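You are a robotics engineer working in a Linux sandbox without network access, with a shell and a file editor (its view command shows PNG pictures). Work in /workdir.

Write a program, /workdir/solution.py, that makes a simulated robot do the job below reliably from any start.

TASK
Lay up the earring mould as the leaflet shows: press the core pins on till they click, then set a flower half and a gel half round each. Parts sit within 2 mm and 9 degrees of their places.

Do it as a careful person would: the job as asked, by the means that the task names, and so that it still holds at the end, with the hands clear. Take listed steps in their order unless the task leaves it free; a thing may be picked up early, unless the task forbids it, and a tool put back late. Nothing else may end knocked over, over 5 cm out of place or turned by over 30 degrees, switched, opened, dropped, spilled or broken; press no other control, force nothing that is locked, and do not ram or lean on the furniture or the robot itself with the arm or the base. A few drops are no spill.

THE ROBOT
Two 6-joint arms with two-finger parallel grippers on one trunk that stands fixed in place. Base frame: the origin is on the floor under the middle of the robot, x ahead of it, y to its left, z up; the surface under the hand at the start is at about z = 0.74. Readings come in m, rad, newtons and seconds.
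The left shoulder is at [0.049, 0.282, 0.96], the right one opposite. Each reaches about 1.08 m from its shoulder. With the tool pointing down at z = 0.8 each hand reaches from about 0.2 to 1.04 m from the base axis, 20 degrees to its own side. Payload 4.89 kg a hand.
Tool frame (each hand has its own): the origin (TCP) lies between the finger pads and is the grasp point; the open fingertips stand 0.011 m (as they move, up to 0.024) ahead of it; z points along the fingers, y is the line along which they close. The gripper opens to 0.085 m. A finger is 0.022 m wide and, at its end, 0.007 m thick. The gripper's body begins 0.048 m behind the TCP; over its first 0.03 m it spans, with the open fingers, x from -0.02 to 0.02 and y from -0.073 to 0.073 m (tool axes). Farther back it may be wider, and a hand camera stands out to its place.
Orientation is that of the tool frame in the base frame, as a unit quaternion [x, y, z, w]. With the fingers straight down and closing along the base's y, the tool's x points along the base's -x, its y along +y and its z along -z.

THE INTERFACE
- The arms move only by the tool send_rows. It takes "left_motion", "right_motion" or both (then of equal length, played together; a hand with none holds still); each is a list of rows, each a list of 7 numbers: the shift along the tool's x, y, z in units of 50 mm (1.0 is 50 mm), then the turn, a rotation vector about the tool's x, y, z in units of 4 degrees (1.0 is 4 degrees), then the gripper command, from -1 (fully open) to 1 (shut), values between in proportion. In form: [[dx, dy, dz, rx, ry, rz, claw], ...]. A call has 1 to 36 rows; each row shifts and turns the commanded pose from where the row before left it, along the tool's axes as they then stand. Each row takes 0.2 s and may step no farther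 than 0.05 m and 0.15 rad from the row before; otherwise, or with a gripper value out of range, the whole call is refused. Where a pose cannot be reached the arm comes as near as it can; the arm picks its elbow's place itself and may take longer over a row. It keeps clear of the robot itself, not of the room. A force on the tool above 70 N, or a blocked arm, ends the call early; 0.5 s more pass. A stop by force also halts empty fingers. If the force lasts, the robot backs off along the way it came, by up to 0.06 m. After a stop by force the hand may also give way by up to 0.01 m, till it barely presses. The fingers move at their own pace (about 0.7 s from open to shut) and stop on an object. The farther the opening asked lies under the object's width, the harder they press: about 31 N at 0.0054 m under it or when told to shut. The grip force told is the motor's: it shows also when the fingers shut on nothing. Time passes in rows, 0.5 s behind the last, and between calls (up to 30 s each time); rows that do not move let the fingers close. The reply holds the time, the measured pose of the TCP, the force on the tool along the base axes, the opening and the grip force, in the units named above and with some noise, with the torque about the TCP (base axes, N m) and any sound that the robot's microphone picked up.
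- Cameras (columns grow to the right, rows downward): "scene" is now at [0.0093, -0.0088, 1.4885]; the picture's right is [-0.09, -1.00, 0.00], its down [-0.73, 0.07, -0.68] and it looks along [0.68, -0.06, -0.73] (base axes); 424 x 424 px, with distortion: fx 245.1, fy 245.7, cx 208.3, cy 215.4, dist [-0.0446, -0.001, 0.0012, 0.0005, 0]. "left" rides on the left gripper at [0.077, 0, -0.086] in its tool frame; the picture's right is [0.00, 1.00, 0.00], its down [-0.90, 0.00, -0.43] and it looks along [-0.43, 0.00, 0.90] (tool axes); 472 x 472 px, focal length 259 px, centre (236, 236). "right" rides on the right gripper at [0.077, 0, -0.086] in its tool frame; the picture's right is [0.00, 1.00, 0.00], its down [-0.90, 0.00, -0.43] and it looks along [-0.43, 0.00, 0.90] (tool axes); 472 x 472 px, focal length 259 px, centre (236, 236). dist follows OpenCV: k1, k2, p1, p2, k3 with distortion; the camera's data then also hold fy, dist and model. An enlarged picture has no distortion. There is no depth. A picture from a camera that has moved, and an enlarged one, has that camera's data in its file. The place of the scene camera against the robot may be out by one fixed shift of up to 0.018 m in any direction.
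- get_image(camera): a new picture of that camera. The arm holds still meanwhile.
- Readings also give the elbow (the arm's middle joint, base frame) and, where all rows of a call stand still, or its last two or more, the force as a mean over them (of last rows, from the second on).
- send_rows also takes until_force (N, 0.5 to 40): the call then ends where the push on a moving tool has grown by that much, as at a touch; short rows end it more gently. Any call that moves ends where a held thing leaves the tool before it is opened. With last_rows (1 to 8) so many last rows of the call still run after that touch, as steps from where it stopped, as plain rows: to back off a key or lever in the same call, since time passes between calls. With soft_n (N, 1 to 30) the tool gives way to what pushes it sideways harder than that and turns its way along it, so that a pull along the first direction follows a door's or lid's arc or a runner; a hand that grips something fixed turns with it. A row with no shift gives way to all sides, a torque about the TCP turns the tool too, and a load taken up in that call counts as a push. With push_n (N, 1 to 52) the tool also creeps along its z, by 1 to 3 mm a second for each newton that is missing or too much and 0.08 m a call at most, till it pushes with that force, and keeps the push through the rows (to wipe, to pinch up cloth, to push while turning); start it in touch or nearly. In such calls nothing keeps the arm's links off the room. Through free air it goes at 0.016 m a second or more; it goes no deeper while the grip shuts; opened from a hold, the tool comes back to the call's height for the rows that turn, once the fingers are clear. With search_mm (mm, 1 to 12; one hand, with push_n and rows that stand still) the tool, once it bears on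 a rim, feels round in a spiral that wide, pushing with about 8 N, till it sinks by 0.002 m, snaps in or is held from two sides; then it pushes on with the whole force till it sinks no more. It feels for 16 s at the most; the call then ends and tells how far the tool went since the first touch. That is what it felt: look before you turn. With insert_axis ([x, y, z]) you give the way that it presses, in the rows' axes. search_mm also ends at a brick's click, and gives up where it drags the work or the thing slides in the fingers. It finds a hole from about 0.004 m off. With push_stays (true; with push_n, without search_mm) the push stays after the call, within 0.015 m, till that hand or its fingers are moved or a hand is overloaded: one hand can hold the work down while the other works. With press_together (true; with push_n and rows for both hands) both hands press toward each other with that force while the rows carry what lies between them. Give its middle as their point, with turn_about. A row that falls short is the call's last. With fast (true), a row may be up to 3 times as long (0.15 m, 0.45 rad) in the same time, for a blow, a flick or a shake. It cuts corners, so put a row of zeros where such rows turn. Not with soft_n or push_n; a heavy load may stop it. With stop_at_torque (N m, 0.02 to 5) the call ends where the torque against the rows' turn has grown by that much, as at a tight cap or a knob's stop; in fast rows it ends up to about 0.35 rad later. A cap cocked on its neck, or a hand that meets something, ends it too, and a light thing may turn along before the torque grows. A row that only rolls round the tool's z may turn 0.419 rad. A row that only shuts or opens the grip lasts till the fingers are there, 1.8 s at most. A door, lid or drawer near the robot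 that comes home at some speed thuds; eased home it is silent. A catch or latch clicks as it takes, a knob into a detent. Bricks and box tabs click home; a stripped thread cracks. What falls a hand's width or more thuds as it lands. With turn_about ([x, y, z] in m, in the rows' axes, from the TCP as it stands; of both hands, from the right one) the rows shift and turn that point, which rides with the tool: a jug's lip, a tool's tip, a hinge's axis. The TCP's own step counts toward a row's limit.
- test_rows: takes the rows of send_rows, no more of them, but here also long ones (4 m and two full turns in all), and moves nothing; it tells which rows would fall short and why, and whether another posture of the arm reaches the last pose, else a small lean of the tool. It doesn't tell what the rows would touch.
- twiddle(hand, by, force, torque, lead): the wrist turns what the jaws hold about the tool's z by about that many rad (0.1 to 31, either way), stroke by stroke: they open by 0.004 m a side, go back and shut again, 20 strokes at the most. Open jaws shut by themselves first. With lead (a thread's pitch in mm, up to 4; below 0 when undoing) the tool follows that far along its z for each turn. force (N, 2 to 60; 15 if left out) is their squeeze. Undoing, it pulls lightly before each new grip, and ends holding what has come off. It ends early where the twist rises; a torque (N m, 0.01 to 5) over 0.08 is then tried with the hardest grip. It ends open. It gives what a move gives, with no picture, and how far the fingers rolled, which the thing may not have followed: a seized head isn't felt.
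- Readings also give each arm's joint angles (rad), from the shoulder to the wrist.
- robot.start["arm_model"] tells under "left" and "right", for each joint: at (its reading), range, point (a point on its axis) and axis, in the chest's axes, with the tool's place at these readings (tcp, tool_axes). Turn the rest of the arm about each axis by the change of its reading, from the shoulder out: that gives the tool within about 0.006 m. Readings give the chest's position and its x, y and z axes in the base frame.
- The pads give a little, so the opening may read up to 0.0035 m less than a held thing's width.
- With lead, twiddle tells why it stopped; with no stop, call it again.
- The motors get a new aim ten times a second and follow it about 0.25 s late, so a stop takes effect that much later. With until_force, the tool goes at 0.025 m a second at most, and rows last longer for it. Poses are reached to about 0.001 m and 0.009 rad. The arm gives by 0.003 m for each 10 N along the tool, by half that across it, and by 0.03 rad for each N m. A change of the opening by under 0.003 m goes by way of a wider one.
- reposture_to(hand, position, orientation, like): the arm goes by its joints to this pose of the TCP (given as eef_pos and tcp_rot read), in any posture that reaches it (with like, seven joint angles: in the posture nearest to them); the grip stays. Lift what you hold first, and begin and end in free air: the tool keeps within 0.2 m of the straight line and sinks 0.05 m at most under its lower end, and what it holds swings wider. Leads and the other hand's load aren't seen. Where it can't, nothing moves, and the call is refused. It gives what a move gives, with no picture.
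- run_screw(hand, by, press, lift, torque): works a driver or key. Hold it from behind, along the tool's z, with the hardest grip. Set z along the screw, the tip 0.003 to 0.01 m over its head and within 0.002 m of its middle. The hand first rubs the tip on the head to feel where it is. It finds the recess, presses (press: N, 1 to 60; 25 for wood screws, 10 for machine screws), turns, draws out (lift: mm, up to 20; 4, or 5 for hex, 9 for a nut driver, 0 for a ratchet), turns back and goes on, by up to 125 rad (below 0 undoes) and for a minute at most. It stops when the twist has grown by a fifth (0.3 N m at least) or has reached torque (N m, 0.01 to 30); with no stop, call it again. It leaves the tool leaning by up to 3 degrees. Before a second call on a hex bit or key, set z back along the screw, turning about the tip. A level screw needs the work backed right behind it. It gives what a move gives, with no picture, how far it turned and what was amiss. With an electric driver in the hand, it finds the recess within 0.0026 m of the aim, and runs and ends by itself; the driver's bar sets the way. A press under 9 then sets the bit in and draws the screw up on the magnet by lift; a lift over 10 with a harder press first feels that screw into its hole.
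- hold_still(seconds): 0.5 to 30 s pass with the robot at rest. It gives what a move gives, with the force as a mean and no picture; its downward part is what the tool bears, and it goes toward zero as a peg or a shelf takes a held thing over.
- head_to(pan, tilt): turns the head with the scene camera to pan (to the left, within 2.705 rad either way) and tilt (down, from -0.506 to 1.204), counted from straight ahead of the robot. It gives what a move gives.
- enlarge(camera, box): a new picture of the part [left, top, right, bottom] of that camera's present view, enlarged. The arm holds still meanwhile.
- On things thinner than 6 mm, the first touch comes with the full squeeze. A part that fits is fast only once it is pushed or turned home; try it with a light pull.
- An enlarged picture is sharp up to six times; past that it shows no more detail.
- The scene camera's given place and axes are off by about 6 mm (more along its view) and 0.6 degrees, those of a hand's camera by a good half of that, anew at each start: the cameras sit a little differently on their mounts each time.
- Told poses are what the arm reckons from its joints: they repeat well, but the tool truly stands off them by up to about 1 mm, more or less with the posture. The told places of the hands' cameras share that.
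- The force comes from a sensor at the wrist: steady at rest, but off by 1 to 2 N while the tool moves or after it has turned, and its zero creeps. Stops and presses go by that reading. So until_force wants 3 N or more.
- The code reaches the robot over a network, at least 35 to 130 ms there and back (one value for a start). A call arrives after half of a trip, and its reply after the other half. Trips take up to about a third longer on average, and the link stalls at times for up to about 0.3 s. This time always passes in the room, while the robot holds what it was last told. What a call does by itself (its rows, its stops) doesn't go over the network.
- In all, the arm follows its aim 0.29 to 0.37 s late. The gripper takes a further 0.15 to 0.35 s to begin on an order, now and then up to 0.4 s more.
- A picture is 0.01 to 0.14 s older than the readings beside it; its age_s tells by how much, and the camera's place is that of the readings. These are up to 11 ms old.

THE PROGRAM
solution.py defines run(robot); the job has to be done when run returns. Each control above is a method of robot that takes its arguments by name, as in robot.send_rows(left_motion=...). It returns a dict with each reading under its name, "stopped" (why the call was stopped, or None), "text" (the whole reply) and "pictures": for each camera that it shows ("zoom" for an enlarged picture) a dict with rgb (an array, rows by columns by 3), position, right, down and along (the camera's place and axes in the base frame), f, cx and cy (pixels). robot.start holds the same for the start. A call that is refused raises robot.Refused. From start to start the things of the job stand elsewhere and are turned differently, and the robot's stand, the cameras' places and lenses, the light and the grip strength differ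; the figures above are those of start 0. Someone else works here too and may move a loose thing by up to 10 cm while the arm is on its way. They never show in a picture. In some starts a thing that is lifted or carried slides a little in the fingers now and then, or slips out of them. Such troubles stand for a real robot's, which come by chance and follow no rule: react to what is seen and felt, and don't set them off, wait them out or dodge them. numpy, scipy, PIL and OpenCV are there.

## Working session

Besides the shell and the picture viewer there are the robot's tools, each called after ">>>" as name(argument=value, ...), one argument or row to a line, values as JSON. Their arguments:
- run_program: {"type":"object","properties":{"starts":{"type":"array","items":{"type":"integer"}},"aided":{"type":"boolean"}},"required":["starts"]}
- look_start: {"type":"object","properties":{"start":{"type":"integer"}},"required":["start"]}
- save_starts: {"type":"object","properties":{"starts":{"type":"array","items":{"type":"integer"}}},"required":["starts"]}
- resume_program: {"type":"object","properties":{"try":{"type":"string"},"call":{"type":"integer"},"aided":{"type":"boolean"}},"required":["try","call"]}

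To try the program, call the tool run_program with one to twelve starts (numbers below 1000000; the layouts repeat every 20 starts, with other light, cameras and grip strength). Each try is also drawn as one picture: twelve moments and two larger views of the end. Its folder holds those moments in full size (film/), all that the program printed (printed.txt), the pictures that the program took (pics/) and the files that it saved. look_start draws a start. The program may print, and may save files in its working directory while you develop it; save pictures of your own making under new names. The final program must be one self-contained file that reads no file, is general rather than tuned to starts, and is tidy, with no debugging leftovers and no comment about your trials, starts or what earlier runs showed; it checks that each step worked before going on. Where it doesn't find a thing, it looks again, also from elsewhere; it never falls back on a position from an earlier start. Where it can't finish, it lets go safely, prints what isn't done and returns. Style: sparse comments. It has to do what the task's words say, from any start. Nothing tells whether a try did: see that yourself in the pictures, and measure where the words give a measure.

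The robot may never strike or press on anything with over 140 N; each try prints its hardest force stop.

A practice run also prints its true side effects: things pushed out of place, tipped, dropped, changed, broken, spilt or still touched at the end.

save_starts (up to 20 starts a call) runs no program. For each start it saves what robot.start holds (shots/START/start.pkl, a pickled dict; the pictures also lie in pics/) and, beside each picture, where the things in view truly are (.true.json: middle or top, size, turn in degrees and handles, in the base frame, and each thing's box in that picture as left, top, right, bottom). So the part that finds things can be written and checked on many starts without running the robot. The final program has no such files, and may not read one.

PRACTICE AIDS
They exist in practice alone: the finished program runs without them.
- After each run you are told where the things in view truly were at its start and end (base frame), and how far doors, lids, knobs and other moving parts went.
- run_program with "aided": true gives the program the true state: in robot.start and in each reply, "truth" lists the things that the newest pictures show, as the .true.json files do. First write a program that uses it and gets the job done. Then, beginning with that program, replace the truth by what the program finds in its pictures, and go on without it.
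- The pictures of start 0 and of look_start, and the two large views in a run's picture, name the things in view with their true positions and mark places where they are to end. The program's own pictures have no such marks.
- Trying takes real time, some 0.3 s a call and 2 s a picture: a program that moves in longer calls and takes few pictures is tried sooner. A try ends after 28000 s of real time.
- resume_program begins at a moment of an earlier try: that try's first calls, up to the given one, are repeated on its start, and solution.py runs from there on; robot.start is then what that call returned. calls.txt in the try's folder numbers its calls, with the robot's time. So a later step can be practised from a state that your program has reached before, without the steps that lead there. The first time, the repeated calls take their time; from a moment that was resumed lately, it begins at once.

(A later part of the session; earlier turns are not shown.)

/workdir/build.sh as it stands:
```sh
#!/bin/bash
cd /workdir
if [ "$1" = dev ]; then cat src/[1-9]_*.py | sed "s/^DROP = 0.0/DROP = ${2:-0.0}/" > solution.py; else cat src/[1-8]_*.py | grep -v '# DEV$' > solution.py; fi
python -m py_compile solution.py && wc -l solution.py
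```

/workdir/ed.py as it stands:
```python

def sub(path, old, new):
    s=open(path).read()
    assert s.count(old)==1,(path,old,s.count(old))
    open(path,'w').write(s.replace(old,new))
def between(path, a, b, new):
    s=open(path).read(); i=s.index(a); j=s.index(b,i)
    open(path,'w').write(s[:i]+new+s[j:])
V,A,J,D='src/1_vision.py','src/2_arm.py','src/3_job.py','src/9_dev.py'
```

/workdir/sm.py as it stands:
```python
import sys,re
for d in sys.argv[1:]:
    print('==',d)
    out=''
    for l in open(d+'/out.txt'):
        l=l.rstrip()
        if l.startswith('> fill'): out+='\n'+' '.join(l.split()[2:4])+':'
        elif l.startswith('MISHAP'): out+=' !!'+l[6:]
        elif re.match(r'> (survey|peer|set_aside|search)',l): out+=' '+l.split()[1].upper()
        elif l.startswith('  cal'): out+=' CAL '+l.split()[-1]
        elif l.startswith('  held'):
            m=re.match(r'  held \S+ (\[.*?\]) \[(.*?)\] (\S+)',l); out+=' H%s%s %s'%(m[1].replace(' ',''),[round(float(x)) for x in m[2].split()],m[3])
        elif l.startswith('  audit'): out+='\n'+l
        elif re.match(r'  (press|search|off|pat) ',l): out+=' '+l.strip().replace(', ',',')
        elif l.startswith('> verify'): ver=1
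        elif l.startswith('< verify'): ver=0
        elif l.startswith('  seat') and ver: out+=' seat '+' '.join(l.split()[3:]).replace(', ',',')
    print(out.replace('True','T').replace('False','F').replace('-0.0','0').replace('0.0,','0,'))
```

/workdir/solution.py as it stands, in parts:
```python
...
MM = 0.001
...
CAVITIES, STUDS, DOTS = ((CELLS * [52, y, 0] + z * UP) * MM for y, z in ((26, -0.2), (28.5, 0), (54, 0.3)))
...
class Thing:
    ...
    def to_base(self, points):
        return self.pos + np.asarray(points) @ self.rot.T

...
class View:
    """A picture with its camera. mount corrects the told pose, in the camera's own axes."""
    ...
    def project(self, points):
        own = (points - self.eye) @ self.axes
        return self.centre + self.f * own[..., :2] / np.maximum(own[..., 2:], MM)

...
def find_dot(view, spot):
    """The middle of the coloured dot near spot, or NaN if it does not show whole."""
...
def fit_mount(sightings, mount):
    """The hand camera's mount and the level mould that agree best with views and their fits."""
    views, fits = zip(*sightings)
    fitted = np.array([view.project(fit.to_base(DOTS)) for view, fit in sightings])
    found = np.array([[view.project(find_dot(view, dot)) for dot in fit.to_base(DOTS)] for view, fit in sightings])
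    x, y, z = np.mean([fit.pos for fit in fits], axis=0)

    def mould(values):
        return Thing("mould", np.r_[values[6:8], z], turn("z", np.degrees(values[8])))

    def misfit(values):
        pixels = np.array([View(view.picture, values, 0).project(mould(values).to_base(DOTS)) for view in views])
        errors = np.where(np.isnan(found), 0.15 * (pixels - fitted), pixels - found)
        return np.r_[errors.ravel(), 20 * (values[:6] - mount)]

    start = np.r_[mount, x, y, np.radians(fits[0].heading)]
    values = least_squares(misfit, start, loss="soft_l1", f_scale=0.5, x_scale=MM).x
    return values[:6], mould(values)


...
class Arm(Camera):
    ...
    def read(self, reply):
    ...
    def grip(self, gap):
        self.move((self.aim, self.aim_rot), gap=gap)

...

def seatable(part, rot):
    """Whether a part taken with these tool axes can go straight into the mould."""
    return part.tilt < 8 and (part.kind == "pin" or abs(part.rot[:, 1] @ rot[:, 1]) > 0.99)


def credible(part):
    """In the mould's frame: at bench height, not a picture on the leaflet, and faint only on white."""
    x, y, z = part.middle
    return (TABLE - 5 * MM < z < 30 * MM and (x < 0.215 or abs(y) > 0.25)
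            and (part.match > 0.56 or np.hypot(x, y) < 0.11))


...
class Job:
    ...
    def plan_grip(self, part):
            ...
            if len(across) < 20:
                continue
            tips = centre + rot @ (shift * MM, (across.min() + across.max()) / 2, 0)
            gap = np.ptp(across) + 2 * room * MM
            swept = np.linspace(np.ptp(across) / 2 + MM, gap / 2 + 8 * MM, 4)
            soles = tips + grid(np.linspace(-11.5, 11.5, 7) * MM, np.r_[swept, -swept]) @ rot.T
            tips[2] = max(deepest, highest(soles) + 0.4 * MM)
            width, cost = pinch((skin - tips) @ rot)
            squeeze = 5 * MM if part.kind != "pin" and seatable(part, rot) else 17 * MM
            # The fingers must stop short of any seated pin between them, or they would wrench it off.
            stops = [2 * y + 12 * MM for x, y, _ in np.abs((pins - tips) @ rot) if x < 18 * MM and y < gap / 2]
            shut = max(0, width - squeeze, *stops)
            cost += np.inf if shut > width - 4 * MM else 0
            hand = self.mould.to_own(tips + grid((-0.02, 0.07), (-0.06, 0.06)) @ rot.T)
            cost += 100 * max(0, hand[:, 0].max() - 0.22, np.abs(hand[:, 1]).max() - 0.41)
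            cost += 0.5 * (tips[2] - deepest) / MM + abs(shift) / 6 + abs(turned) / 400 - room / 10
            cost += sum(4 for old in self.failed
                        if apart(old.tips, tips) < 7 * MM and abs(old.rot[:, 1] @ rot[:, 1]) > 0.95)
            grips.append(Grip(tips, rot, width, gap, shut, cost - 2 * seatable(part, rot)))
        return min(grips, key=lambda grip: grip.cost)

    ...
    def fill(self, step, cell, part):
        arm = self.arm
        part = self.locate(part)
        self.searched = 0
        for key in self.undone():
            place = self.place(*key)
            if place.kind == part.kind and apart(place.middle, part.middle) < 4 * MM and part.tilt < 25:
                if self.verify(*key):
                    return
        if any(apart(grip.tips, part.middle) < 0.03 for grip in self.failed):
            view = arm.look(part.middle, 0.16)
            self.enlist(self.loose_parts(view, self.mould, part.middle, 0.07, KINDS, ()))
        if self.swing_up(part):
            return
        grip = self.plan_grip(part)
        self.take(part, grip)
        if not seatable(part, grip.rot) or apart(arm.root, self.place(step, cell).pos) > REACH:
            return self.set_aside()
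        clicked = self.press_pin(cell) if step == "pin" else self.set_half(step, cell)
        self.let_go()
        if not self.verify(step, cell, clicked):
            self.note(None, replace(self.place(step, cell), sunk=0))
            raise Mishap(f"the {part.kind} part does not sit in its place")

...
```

>>> run_program(
  starts=[20,22,24,25,26,28,31,34],
  aided=true,
)

```text
start 20: the program ran to its end; ended at 1548 s after 884 calls; force stops 0; side effects: none; picture: runs/032_start20/film.png
truly, at the start (base frame, m): flower half middle [0.495, 0.08, 0.763], turned -90.0 degrees; beige gel half middle [0.563, -0.272, 0.763], turned -90.0 degrees; flower half middle [0.495, 0.01, 0.763], turned -90.0 degrees; beige gel half middle [0.563, -0.342, 0.763], turned -90.0 degrees; flower half middle [0.563, 0.08, 0.763], turned -90.0 degrees; pink gel half middle [0.631, -0.272, 0.763], turned -90.0 degrees; flower half middle [0.563, 0.01, 0.763], turned -90.0 degrees; pink gel half middle [0.631, -0.342, 0.763], turned -90.0 degrees; flower half middle [0.631, 0.08, 0.763], turned -90.0 degrees; flower half middle [0.631, 0.01, 0.763], turned -90.0 degrees; core pin middle [0.695, -0.08, 0.763], turned 115.0 degrees; core pin middle [0.678, -0.2, 0.763], turned -50.0 degrees; core pin middle [0.6, -0.04, 0.763], turned 101.0 degrees; core pin middle [0.643, -0.222, 0.763], turned -35.0 degrees; green t-shirt middle [0.609, 0.391, 0.775], its own corners (two of the hem, then the upper outer ends) [[0.529, 0.396, 0.742], [0.606, 0.415, 0.742], [0.626, 0.292, 0.741], [0.549, 0.463, 0.743]], the middle of its top edge [0.702, 0.339, 0.742], 18% lying open; earring leaflet middle [0.874, -0.125, 0.885], turned -90.0 degrees
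truly, at the end (base frame, m): flower half middle [0.507, -0.106, 0.762], turned -91.0 degrees; beige gel half middle [0.508, -0.088, 0.762], turned -91.0 degrees; flower half middle [0.56, -0.106, 0.762], turned -90.0 degrees; beige gel half middle [0.507, -0.161, 0.762], turned 85.0 degrees; flower half middle [0.508, -0.142, 0.762], turned 88.0 degrees; pink gel half middle [0.56, -0.16, 0.762], turned 91.0 degrees; flower half middle [0.612, -0.106, 0.762], turned -91.0 degrees; pink gel half middle [0.56, -0.088, 0.762], turned -90.0 degrees; flower half middle [0.56, -0.143, 0.762], turned 91.0 degrees; green gel half middle [0.612, -0.161, 0.762], turned 92.0 degrees; flower half middle [0.611, -0.143, 0.762], turned 92.0 degrees; green gel half middle [0.612, -0.088, 0.762], turned -90.0 degrees; core pin middle [0.612, -0.096, 0.771], turned 116.0 degrees; core pin middle [0.612, -0.153, 0.771], turned -52.0 degrees; core pin middle [0.56, -0.096, 0.771], turned 101.0 degrees; core pin middle [0.508, -0.153, 0.771], turned -39.0 degrees
{'the flower part slipped out of the fingers.': 6, 'the flower part is not where it was.': 1, 'the green part slipped out of the fingers.': 1, 'the green part is not where it was.': 1, 'the pink part slipped out of the fingers.': 1, 'The mould is laid up.': 1}

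start 22: the program ran to its end; ended at 1212 s after 741 calls; force stops 0; side effects: none; picture: runs/032_start22/film.png
truly, at the start (base frame, m): flower half middle [0.545, 0.03, 0.763], turned -90.0 degrees; beige gel half middle [0.613, -0.322, 0.763], turned -90.0 degrees; flower half middle [0.545, -0.04, 0.763], turned -90.0 degrees; beige gel half middle [0.613, -0.392, 0.763], turned -90.0 degrees; flower half middle [0.613, 0.03, 0.763], turned -90.0 degrees; pink gel half middle [0.681, -0.322, 0.763], turned -90.0 degrees; flower half middle [0.613, -0.04, 0.763], turned -90.0 degrees; pink gel half middle [0.681, -0.392, 0.763], turned -90.0 degrees; flower half middle [0.681, 0.03, 0.763], turned -90.0 degrees; green gel half middle [0.545, -0.322, 0.763], turned -90.0 degrees; flower half middle [0.681, -0.04, 0.763], turned -90.0 degrees; green gel half middle [0.545, -0.392, 0.763], turned -90.0 degrees; core pin middle [0.7, 0.213, 0.751], turned -67.0 degrees; core pin middle [0.734, -0.39, 0.763], turned -137.0 degrees; core pin middle [0.652, 0.191, 0.751], turned -91.0 degrees; core pin middle [0.515, -0.469, 0.763], turned 15.0 degrees
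truly, at the end (base frame, m): flower half middle [0.557, -0.156, 0.762], turned -92.0 degrees; beige gel half middle [0.558, -0.139, 0.762], turned -92.0 degrees; flower half middle [0.558, -0.193, 0.762], turned 93.0 degrees; beige gel half middle [0.558, -0.211, 0.762], turned 92.0 degrees; flower half middle [0.609, -0.156, 0.762], turned -90.0 degrees; pink gel half middle [0.61, -0.139, 0.762], turned -90.0 degrees; flower half middle [0.609, -0.193, 0.762], turned 90.0 degrees; pink gel half middle [0.609, -0.211, 0.762], turned 90.0 degrees; flower half middle [0.662, -0.157, 0.762], turned -88.0 degrees; green gel half middle [0.661, -0.139, 0.762], turned -87.0 degrees; flower half middle [0.661, -0.193, 0.762], turned 89.0 degrees; green gel half middle [0.661, -0.211, 0.762], turned 90.0 degrees; core pin middle [0.662, -0.146, 0.771], turned -157.0 degrees; core pin middle [0.662, -0.203, 0.771], turned -145.0 degrees; core pin middle [0.61, -0.146, 0.771], turned 169.0 degrees; core pin middle [0.61, -0.203, 0.771], turned 15.0 degrees
{'the pin part slipped out of the fingers.': 2, 'the pin part is not where it was.': 1, 'the flower part slipped out of the fingers.': 4, 'the beige part slipped out of the fingers.': 1, 'The mould is laid up.': 1}

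start 24: the program ran to its end; ended at 1437 s after 828 calls; force stops 0; side effects: none; picture: runs/032_start24/film.png
truly, at the start (base frame, m): flower half middle [0.495, 0.03, 0.763], turned -90.0 degrees; beige gel half middle [0.563, -0.322, 0.763], turned -90.0 degrees; flower half middle [0.495, -0.04, 0.763], turned -90.0 degrees; beige gel half middle [0.563, -0.392, 0.763], turned -90.0 degrees; flower half middle [0.563, 0.03, 0.763], turned -90.0 degrees; pink gel half middle [0.631, -0.322, 0.763], turned -90.0 degrees; flower half middle [0.563, -0.04, 0.763], turned -90.0 degrees; pink gel half middle [0.631, -0.392, 0.763], turned -90.0 degrees; flower half middle [0.631, 0.03, 0.763], turned -90.0 degrees; green gel half middle [0.495, -0.322, 0.763], turned -90.0 degrees; flower half middle [0.631, -0.04, 0.763], turned -90.0 degrees; green gel half middle [0.495, -0.392, 0.763], turned -90.0 degrees; core pin middle [0.712, 0.106, 0.763], turned -176.0 degrees; core pin middle [0.681, -0.35, 0.763], turned 144.0 degrees; core pin middle [0.669, 0.017, 0.763], turned -92.0 degrees; core pin middle [0.455, -0.39, 0.763], turned -132.0 degrees
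truly, at the end (base frame, m): flower half middle [0.508, -0.156, 0.762], turned -90.0 degrees; beige gel half middle [0.509, -0.138, 0.762], turned -90.0 degrees; flower half middle [0.508, -0.192, 0.762], turned 90.0 degrees; beige gel half middle [0.508, -0.211, 0.762], turned 89.0 degrees; flower half middle [0.613, -0.193, 0.762], turned 90.0 degrees; pink gel half middle [0.561, -0.138, 0.762], turned -93.0 degrees; flower half middle [0.561, -0.193, 0.762], turned 89.0 degrees; pink gel half middle [0.561, -0.211, 0.762], turned 90.0 degrees; flower half middle [0.613, -0.156, 0.762], turned -88.0 degrees; green gel half middle [0.613, -0.138, 0.762], turned -89.0 degrees; flower half middle [0.56, -0.156, 0.762], turned -92.0 degrees; green gel half middle [0.612, -0.211, 0.762], turned 90.0 degrees; core pin middle [0.612, -0.146, 0.771], turned -175.0 degrees; core pin middle [0.612, -0.203, 0.771], turned 144.0 degrees; core pin middle [0.56, -0.146, 0.771], turned -5.0 degrees; core pin middle [0.56, -0.203, 0.771], turned -131.0 degrees
{'the pin part slipped out of the fingers.': 2, 'the pin part is not where it was.': 1, 'the flower part slipped out of the fingers.': 5, 'the flower part is not where it was.': 2, 'the beige part slipped out of the fingers.': 1, 'the fingers did not close on the beige part.': 1, 'The mould is laid up.': 1}

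start 25: the program ran to its end; ended at 908 s after 643 calls; force stops 0; side effects: none; picture: runs/032_start25/film.png
truly, at the start (base frame, m): flower half middle [0.495, 0.13, 0.763], turned -90.0 degrees; beige gel half middle [0.563, -0.222, 0.763], turned -90.0 degrees; flower half middle [0.495, 0.06, 0.763], turned -90.0 degrees; beige gel half middle [0.563, -0.292, 0.763], turned -90.0 degrees; flower half middle [0.563, 0.13, 0.763], turned -90.0 degrees; pink gel half middle [0.631, -0.222, 0.763], turned -90.0 degrees; flower half middle [0.563, 0.06, 0.763], turned -90.0 degrees; pink gel half middle [0.631, -0.292, 0.763], turned -90.0 degrees; flower half middle [0.631, 0.13, 0.763], turned -90.0 degrees; green gel half middle [0.495, -0.222, 0.763], turned -90.0 degrees; flower half middle [0.631, 0.06, 0.763], turned -90.0 degrees; green gel half middle [0.495, -0.292, 0.763], turned -90.0 degrees; core pin middle [0.429, -0.116, 0.745], turned 93.0 degrees; core pin middle [0.407, -0.229, 0.751], turned -166.0 degrees; core pin middle [0.653, 0.241, 0.763], turned -70.0 degrees; core pin middle [0.535, -0.346, 0.763], turned 100.0 degrees
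truly, at the end (base frame, m): flower half middle [0.507, -0.056, 0.762], turned -92.0 degrees; beige gel half middle [0.508, -0.039, 0.762], turned -93.0 degrees; flower half middle [0.508, -0.093, 0.762], turned 90.0 degrees; beige gel half middle [0.508, -0.111, 0.762], turned 90.0 degrees; flower half middle [0.56, -0.056, 0.762], turned -90.0 degrees; pink gel half middle [0.56, -0.039, 0.762], turned -90.0 degrees; flower half middle [0.56, -0.093, 0.762], turned 89.0 degrees; pink gel half middle [0.56, -0.111, 0.762], turned 89.0 degrees; flower half middle [0.612, -0.056, 0.762], turned -90.0 degrees; green gel half middle [0.611, -0.039, 0.762], turned -90.0 degrees; flower half middle [0.611, -0.093, 0.762], turned 91.0 degrees; green gel half middle [0.612, -0.111, 0.762], turned 91.0 degrees; core pin middle [0.56, -0.046, 0.771], turned -12.0 degrees; core pin middle [0.56, -0.103, 0.771], turned -167.0 degrees; core pin middle [0.612, -0.046, 0.771], turned -70.0 degrees; core pin middle [0.612, -0.103, 0.771], turned 100.0 degrees
{'the pin part slipped out of the fingers.': 1, 'the flower part slipped out of the fingers.': 2, 'the pink part slipped out of the fingers.': 1, 'The mould is laid up.': 1}

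start 26: the program ran to its end; ended at 1244 s after 770 calls; force stops 0; side effects: none; picture: runs/032_start26/film.png
truly, at the start (base frame, m): flower half middle [0.545, 0.08, 0.763], turned -90.0 degrees; beige gel half middle [0.613, -0.272, 0.763], turned -90.0 degrees; flower half middle [0.545, 0.01, 0.763], turned -90.0 degrees; beige gel half middle [0.613, -0.342, 0.763], turned -90.0 degrees; flower half middle [0.613, 0.08, 0.763], turned -90.0 degrees; pink gel half middle [0.681, -0.272, 0.763], turned -90.0 degrees; flower half middle [0.613, 0.01, 0.763], turned -90.0 degrees; pink gel half middle [0.681, -0.342, 0.763], turned -90.0 degrees; flower half middle [0.681, 0.08, 0.763], turned -90.0 degrees; green gel half middle [0.545, -0.272, 0.763], turned -90.0 degrees; flower half middle [0.681, 0.01, 0.763], turned -90.0 degrees; green gel half middle [0.545, -0.342, 0.763], turned -90.0 degrees; core pin middle [0.506, 0.192, 0.763], turned -122.0 degrees; core pin middle [0.496, -0.134, 0.763], turned -59.0 degrees; core pin middle [0.744, 0.243, 0.751], turned 22.0 degrees; core pin middle [0.489, -0.189, 0.751], turned -49.0 degrees
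truly, at the end (base frame, m): flower half middle [0.558, -0.107, 0.762], turned -91.0 degrees; beige gel half middle [0.558, -0.089, 0.762], turned -91.0 degrees; flower half middle [0.558, -0.144, 0.762], turned 91.0 degrees; beige gel half middle [0.558, -0.161, 0.762], turned 91.0 degrees; flower half middle [0.662, -0.144, 0.762], turned 90.0 degrees; pink gel half middle [0.61, -0.162, 0.762], turned 91.0 degrees; flower half middle [0.609, -0.144, 0.762], turned 91.0 degrees; pink gel half middle [0.61, -0.09, 0.762], turned -91.0 degrees; flower half middle [0.662, -0.107, 0.762], turned -88.0 degrees; green gel half middle [0.662, -0.09, 0.762], turned -89.0 degrees; flower half middle [0.61, -0.107, 0.762], turned -91.0 degrees; green gel half middle [0.662, -0.161, 0.762], turned 90.0 degrees; core pin middle [0.558, -0.097, 0.771], turned -123.0 degrees; core pin middle [0.61, -0.154, 0.771], turned -54.0 degrees; core pin middle [0.662, -0.097, 0.771], turned -54.0 degrees; core pin middle [0.558, -0.154, 0.771], turned -50.0 degrees
{'the pin part slipped out of the fingers.': 1, 'the flower part slipped out of the fingers.': 3, 'the green part slipped out of the fingers.': 1, 'the green part is not where it was.': 1, 'the pink part slipped out of the fingers.': 1, 'the beige part slipped out of the fingers.': 2, 'The mould is laid up.': 1}

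start 28: the program ran to its end; ended at 757 s after 551 calls; force stops 0; side effects: none; picture: runs/032_start28/film.png
truly, at the start (base frame, m): flower half middle [0.495, 0.03, 0.763], turned -90.0 degrees; beige gel half middle [0.563, -0.322, 0.763], turned -90.0 degrees; flower half middle [0.495, -0.04, 0.763], turned -90.0 degrees; beige gel half middle [0.563, -0.392, 0.763], turned -90.0 degrees; flower half middle [0.563, 0.03, 0.763], turned -90.0 degrees; pink gel half middle [0.631, -0.322, 0.763], turned -90.0 degrees; flower half middle [0.563, -0.04, 0.763], turned -90.0 degrees; pink gel half middle [0.631, -0.392, 0.763], turned -90.0 degrees; flower half middle [0.631, 0.03, 0.763], turned -90.0 degrees; green gel half middle [0.495, -0.322, 0.763], turned -90.0 degrees; flower half middle [0.631, -0.04, 0.763], turned -90.0 degrees; green gel half middle [0.495, -0.392, 0.763], turned -90.0 degrees; core pin middle [0.729, 0.078, 0.763], turned 129.0 degrees; core pin middle [0.615, -0.365, 0.763], turned -102.0 degrees; core pin middle [0.398, -0.376, 0.751], turned 173.0 degrees; core pin middle [0.534, 0.111, 0.763], turned -126.0 degrees
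truly, at the end (base frame, m): flower half middle [0.508, -0.157, 0.762], turned -90.0 degrees; beige gel half middle [0.508, -0.139, 0.762], turned -89.0 degrees; flower half middle [0.508, -0.194, 0.762], turned 87.0 degrees; beige gel half middle [0.507, -0.211, 0.762], turned 87.0 degrees; flower half middle [0.56, -0.157, 0.762], turned -89.0 degrees; pink gel half middle [0.56, -0.139, 0.762], turned -89.0 degrees; flower half middle [0.56, -0.194, 0.762], turned 89.0 degrees; pink gel half middle [0.56, -0.211, 0.762], turned 90.0 degrees; flower half middle [0.612, -0.157, 0.762], turned -89.0 degrees; green gel half middle [0.611, -0.139, 0.762], turned -88.0 degrees; flower half middle [0.612, -0.194, 0.762], turned 90.0 degrees; green gel half middle [0.612, -0.211, 0.762], turned 90.0 degrees; core pin middle [0.612, -0.147, 0.771], turned 129.0 degrees; core pin middle [0.612, -0.204, 0.771], turned -119.0 degrees; core pin middle [0.508, -0.147, 0.771], turned -163.0 degrees; core pin middle [0.56, -0.204, 0.771], turned 172.0 degrees
{'the pin part slipped out of the fingers.': 1, 'the flower part slipped out of the fingers.': 1, 'the green part slipped out of the fingers.': 1, 'the green part does not sit in its place.': 1, 'The mould is laid up.': 1}

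start 31: the program ran to its end; ended at 1258 s after 754 calls; force stops 0; side effects: none; picture: runs/032_start31/film.png
truly, at the start (base frame, m): flower half middle [0.645, 0.13, 0.763], turned -90.0 degrees; beige gel half middle [0.713, -0.222, 0.763], turned -90.0 degrees; flower half middle [0.645, 0.06, 0.763], turned -90.0 degrees; beige gel half middle [0.713, -0.292, 0.763], turned -90.0 degrees; flower half middle [0.713, 0.13, 0.763], turned -90.0 degrees; pink gel half middle [0.781, -0.222, 0.763], turned -90.0 degrees; flower half middle [0.713, 0.06, 0.763], turned -90.0 degrees; pink gel half middle [0.781, -0.292, 0.763], turned -90.0 degrees; flower half middle [0.781, 0.13, 0.763], turned -90.0 degrees; green gel half middle [0.645, -0.222, 0.763], turned -90.0 degrees; flower half middle [0.781, 0.06, 0.763], turned -90.0 degrees; green gel half middle [0.645, -0.292, 0.763], turned -90.0 degrees; core pin middle [0.58, 0.054, 0.745], turned -90.0 degrees; core pin middle [0.588, -0.078, 0.751], turned 128.0 degrees; core pin middle [0.55, 0.154, 0.751], turned 35.0 degrees; core pin middle [0.636, -0.255, 0.763], turned 48.0 degrees
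truly, at the end (base frame, m): flower half middle [0.659, -0.056, 0.762], turned -89.0 degrees; beige gel half middle [0.659, -0.038, 0.762], turned -89.0 degrees; flower half middle [0.711, -0.093, 0.762], turned 91.0 degrees; beige gel half middle [0.659, -0.11, 0.762], turned 91.0 degrees; flower half middle [0.711, -0.056, 0.762], turned -88.0 degrees; pink gel half middle [0.711, -0.111, 0.762], turned 92.0 degrees; flower half middle [0.763, -0.093, 0.762], turned 89.0 degrees; pink gel half middle [0.711, -0.038, 0.762], turned -87.0 degrees; flower half middle [0.763, -0.056, 0.762], turned -88.0 degrees; green gel half middle [0.762, -0.038, 0.762], turned -88.0 degrees; flower half middle [0.659, -0.092, 0.762], turned 93.0 degrees; green gel half middle [0.763, -0.111, 0.762], turned 89.0 degrees; core pin middle [0.763, -0.103, 0.771], turned 10.0 degrees; core pin middle [0.711, -0.046, 0.771], turned 128.0 degrees; core pin middle [0.659, -0.046, 0.771], turned 35.0 degrees; core pin middle [0.711, -0.103, 0.771], turned 54.0 degrees
{'the pin part slipped out of the fingers.': 1, 'the flower part slipped out of the fingers.': 4, 'what the fingers closed on does not come away.': 1, 'the green part slipped out of the fingers.': 1, 'the pink part slipped out of the fingers.': 2, 'The mould is laid up.': 1}

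start 34: the program ran to its end; ended at 1359 s after 827 calls; force stops 0; side effects: none; picture: runs/032_start34/film.png
truly, at the start (base frame, m): flower half middle [0.545, 0.13, 0.763], turned -90.0 degrees; beige gel half middle [0.613, -0.222, 0.763], turned -90.0 degrees; flower half middle [0.545, 0.06, 0.763], turned -90.0 degrees; beige gel half middle [0.613, -0.292, 0.763], turned -90.0 degrees; flower half middle [0.613, 0.13, 0.763], turned -90.0 degrees; pink gel half middle [0.681, -0.222, 0.763], turned -90.0 degrees; flower half middle [0.613, 0.06, 0.763], turned -90.0 degrees; pink gel half middle [0.681, -0.292, 0.763], turned -90.0 degrees; flower half middle [0.681, 0.13, 0.763], turned -90.0 degrees; green gel half middle [0.545, -0.222, 0.763], turned -90.0 degrees; flower half middle [0.681, 0.06, 0.763], turned -90.0 degrees; green gel half middle [0.545, -0.292, 0.763], turned -90.0 degrees; core pin middle [0.499, 0.256, 0.763], turned 150.0 degrees; core pin middle [0.647, -0.319, 0.763], turned 29.0 degrees; core pin middle [0.502, 0.094, 0.763], turned 123.0 degrees; core pin middle [0.721, -0.149, 0.763], turned -153.0 degrees
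truly, at the end (base frame, m): flower half middle [0.557, -0.057, 0.762], turned -97.0 degrees; beige gel half middle [0.559, -0.039, 0.762], turned -97.0 degrees; flower half middle [0.558, -0.094, 0.762], turned 89.0 degrees; beige gel half middle [0.558, -0.112, 0.762], turned 90.0 degrees; flower half middle [0.61, -0.057, 0.762], turned -90.0 degrees; pink gel half middle [0.61, -0.039, 0.762], turned -90.0 degrees; flower half middle [0.611, -0.093, 0.762], turned 88.0 degrees; pink gel half middle [0.611, -0.111, 0.762], turned 91.0 degrees; flower half middle [0.662, -0.056, 0.762], turned -89.0 degrees; green gel half middle [0.663, -0.111, 0.762], turned 91.0 degrees; flower half middle [0.662, -0.093, 0.762], turned 90.0 degrees; green gel half middle [0.662, -0.039, 0.762], turned -90.0 degrees; core pin middle [0.61, -0.047, 0.771], turned 150.0 degrees; core pin middle [0.663, -0.103, 0.771], turned 58.0 degrees; core pin middle [0.559, -0.104, 0.771], turned 123.0 degrees; core pin middle [0.662, -0.046, 0.771], turned -150.0 degrees
{'the pin part slipped out of the fingers.': 2, 'the flower part slipped out of the fingers.': 3, 'the green part slipped out of the fingers.': 2, 'the beige part slipped out of the fingers.': 1, 'The mould is laid up.': 1}
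```

```bash
cd /workdir; for d in runs/032*; do echo -n "$d: "; grep -o "heard: [a-z, ]*" $d/out.txt | sed 's/heard: //' | cut -c1 | tr -d '\n'; echo; done; grep -h 'heard: pop' runs/032*/out.txt | cut -c1-110; python sm.py runs/032_start34 | cut -c1-230 | grep -E '^(flower 0|gel 0|  audit)'; python sm.py runs/032_start28 | cut -c1-230 | grep -E -A2 'not sit'; grep -h 'seat \(flower\|gel\) 0' runs/032_start34/out.txt
```

```text
runs/032_start20: ssssss
runs/032_start22: ssssss
runs/032_start24: ssssssps
runs/032_start25: ssssss
runs/032_start26: ssssss
runs/032_start28: ssssss
runs/032_start31: ssssss
runs/032_start34: ssssssps
  #714 t1276.8 r grip<take [528.7, -224.3, 792.8] [-87.1, -0.2, -0.0] F [-1.2, 0.1, 7.2] w 0.0 32.2  ['heard: 
  #699 t1177.0 r lower<set_half [557.6, -27.4, 787.3] [-89.5, -0.2, -0.0] F [0.0, 3.3, 0.3] w 25.5 6.1 {'until
  audit []
flower 0: !! (dropped by test) None !! the flower part slipped out of the fingers
flower 0: SET_ASIDE
flower 0: SET_ASIDE
flower 0: SET_ASIDE
flower 0: H[0.3,0,0][0, 0, 0] 0.64 off [0.2,0.7,2.7] pat 0.1 seat [-0.2,0.4] 0.1 0.82 T
  audit []
gel 0: !! (dropped by test) None !! the beige part slipped out of the fingers
gel 0: H[-0.2,-0.1,0.0][0, 0, 0] 0.81 off [0.1,1.6,3.6] pat 0.1 seat [1.4,-0.2] 6.7 0.9 T
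  audit [('pin', 0), ('pin', 1), ('pin', 2), ('pin', 3), ('pin', 4), ('pin', 5), ('gel', 3)] pat -0.4 seat [0.4,-0.4] 0 0.69 T pat -0.6 seat [0.3,-0.4] 0 0.7 T pat -0.2 seat [0.3,-0.2] 0 0.73 T pat -0.3 seat [0.2,-0.1] 0 0.66 T pa
  audit [('gel', 3)] pat 0.2 seat [0.1,-0.1] 0.4 0.95 T
gel 4: H[-0.1,-0.3,0.0][0, 0, 0] 0.93 off [0.3,0.2,1.5] pat 3.6 !! the green part does not sit in its place
gel 4: pat 3.6 H[0.5,-0.2,0][0, 0, 1] 0.89 off [0.1,-0.4,2.6] pat 0.4 seat [-0.3,0.1] 2.1 0.95 T
gel 3: H[-0.2,-0.5,0.0][0, 0, 0] 0.92 off [0,-0.5,3.2] pat 0.4 seat [-0.2,0.1] 0.7 0.93 T
  seat flower 0 [-0.1, -0.3] 0.0 0.4 False
  seat gel 0 [0.0, -0.1] 0.4 0.58 False
  seat flower 0 [-0.2, 0.4] 0.1 0.82 True
  seat flower 0 [-0.2, 0.1] 0.0 0.82 True
  seat gel 0 [0.0, -0.3] 0.2 0.8 False
  seat gel 0 [1.4, -0.2] 6.7 0.9 True
  seat flower 0 [-1.1, -0.4] 6.4 0.8 True
  seat gel 0 [0.5, -0.4] 4.8 0.79 True
  seat flower 0 [-1.1, -0.5] 6.2 0.81 True
  seat gel 0 [0.6, -0.4] 4.7 0.77 True
```

```bash
cd /workdir && cat > e4.py <<'EOF'
exec(open('ed.py').read())
between(J,'def seatable(','def credible(','''def seatable(part, rot, width):
    """Whether a part taken with these tool axes, where it is this wide, can go straight into the mould."""
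    by_its_ends = abs(part.rot[:, 1] @ rot[:, 1]) > 0.99 and width > 32 * MM
    return part.tilt < 8 and (part.kind == "pin" or by_its_ends)


''')
sub(J,'''            squeeze = 5 * MM if part.kind != "pin" and seatable(part, rot) else 17 * MM
''','''            direct = seatable(part, rot, width)
            squeeze = 5 * MM if direct and part.kind != "pin" else 17 * MM
''')
sub(J,'cost - 2 * seatable(part, rot)))','cost - 2 * direct))')
sub(J,'not seatable(part, grip.rot) or','not seatable(part, grip.rot, grip.width) or')
sub(V,'''    found = np.array([[view.project(find_dot(view, dot)) for dot in fit.to_base(DOTS)] for view, fit in sightings])
''','''    found = np.array([[view.project(find_dot(view, dot)) for dot in fit.to_base(DOTS)]
                      for view, fit in sightings])
''')
sub(V,'''        pixels = np.array([View(view.picture, values, 0).project(mould(values).to_base(DOTS)) for view in views])
''','''        dots = mould(values).to_base(DOTS)
        pixels = np.array([View(view.picture, values, 0).project(dots) for view in views])
''')
EOF
python e4.py && ./build.sh && grep -nE '\bP\(|\bmm\(|DEV|open\(|truth' solution.py; cp solution.py old/final_1.py; md5sum solution.py
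```

```text
1336 solution.py
335a1e9d0bdc9cc811e5ec0a63d4aea4  solution.py
```

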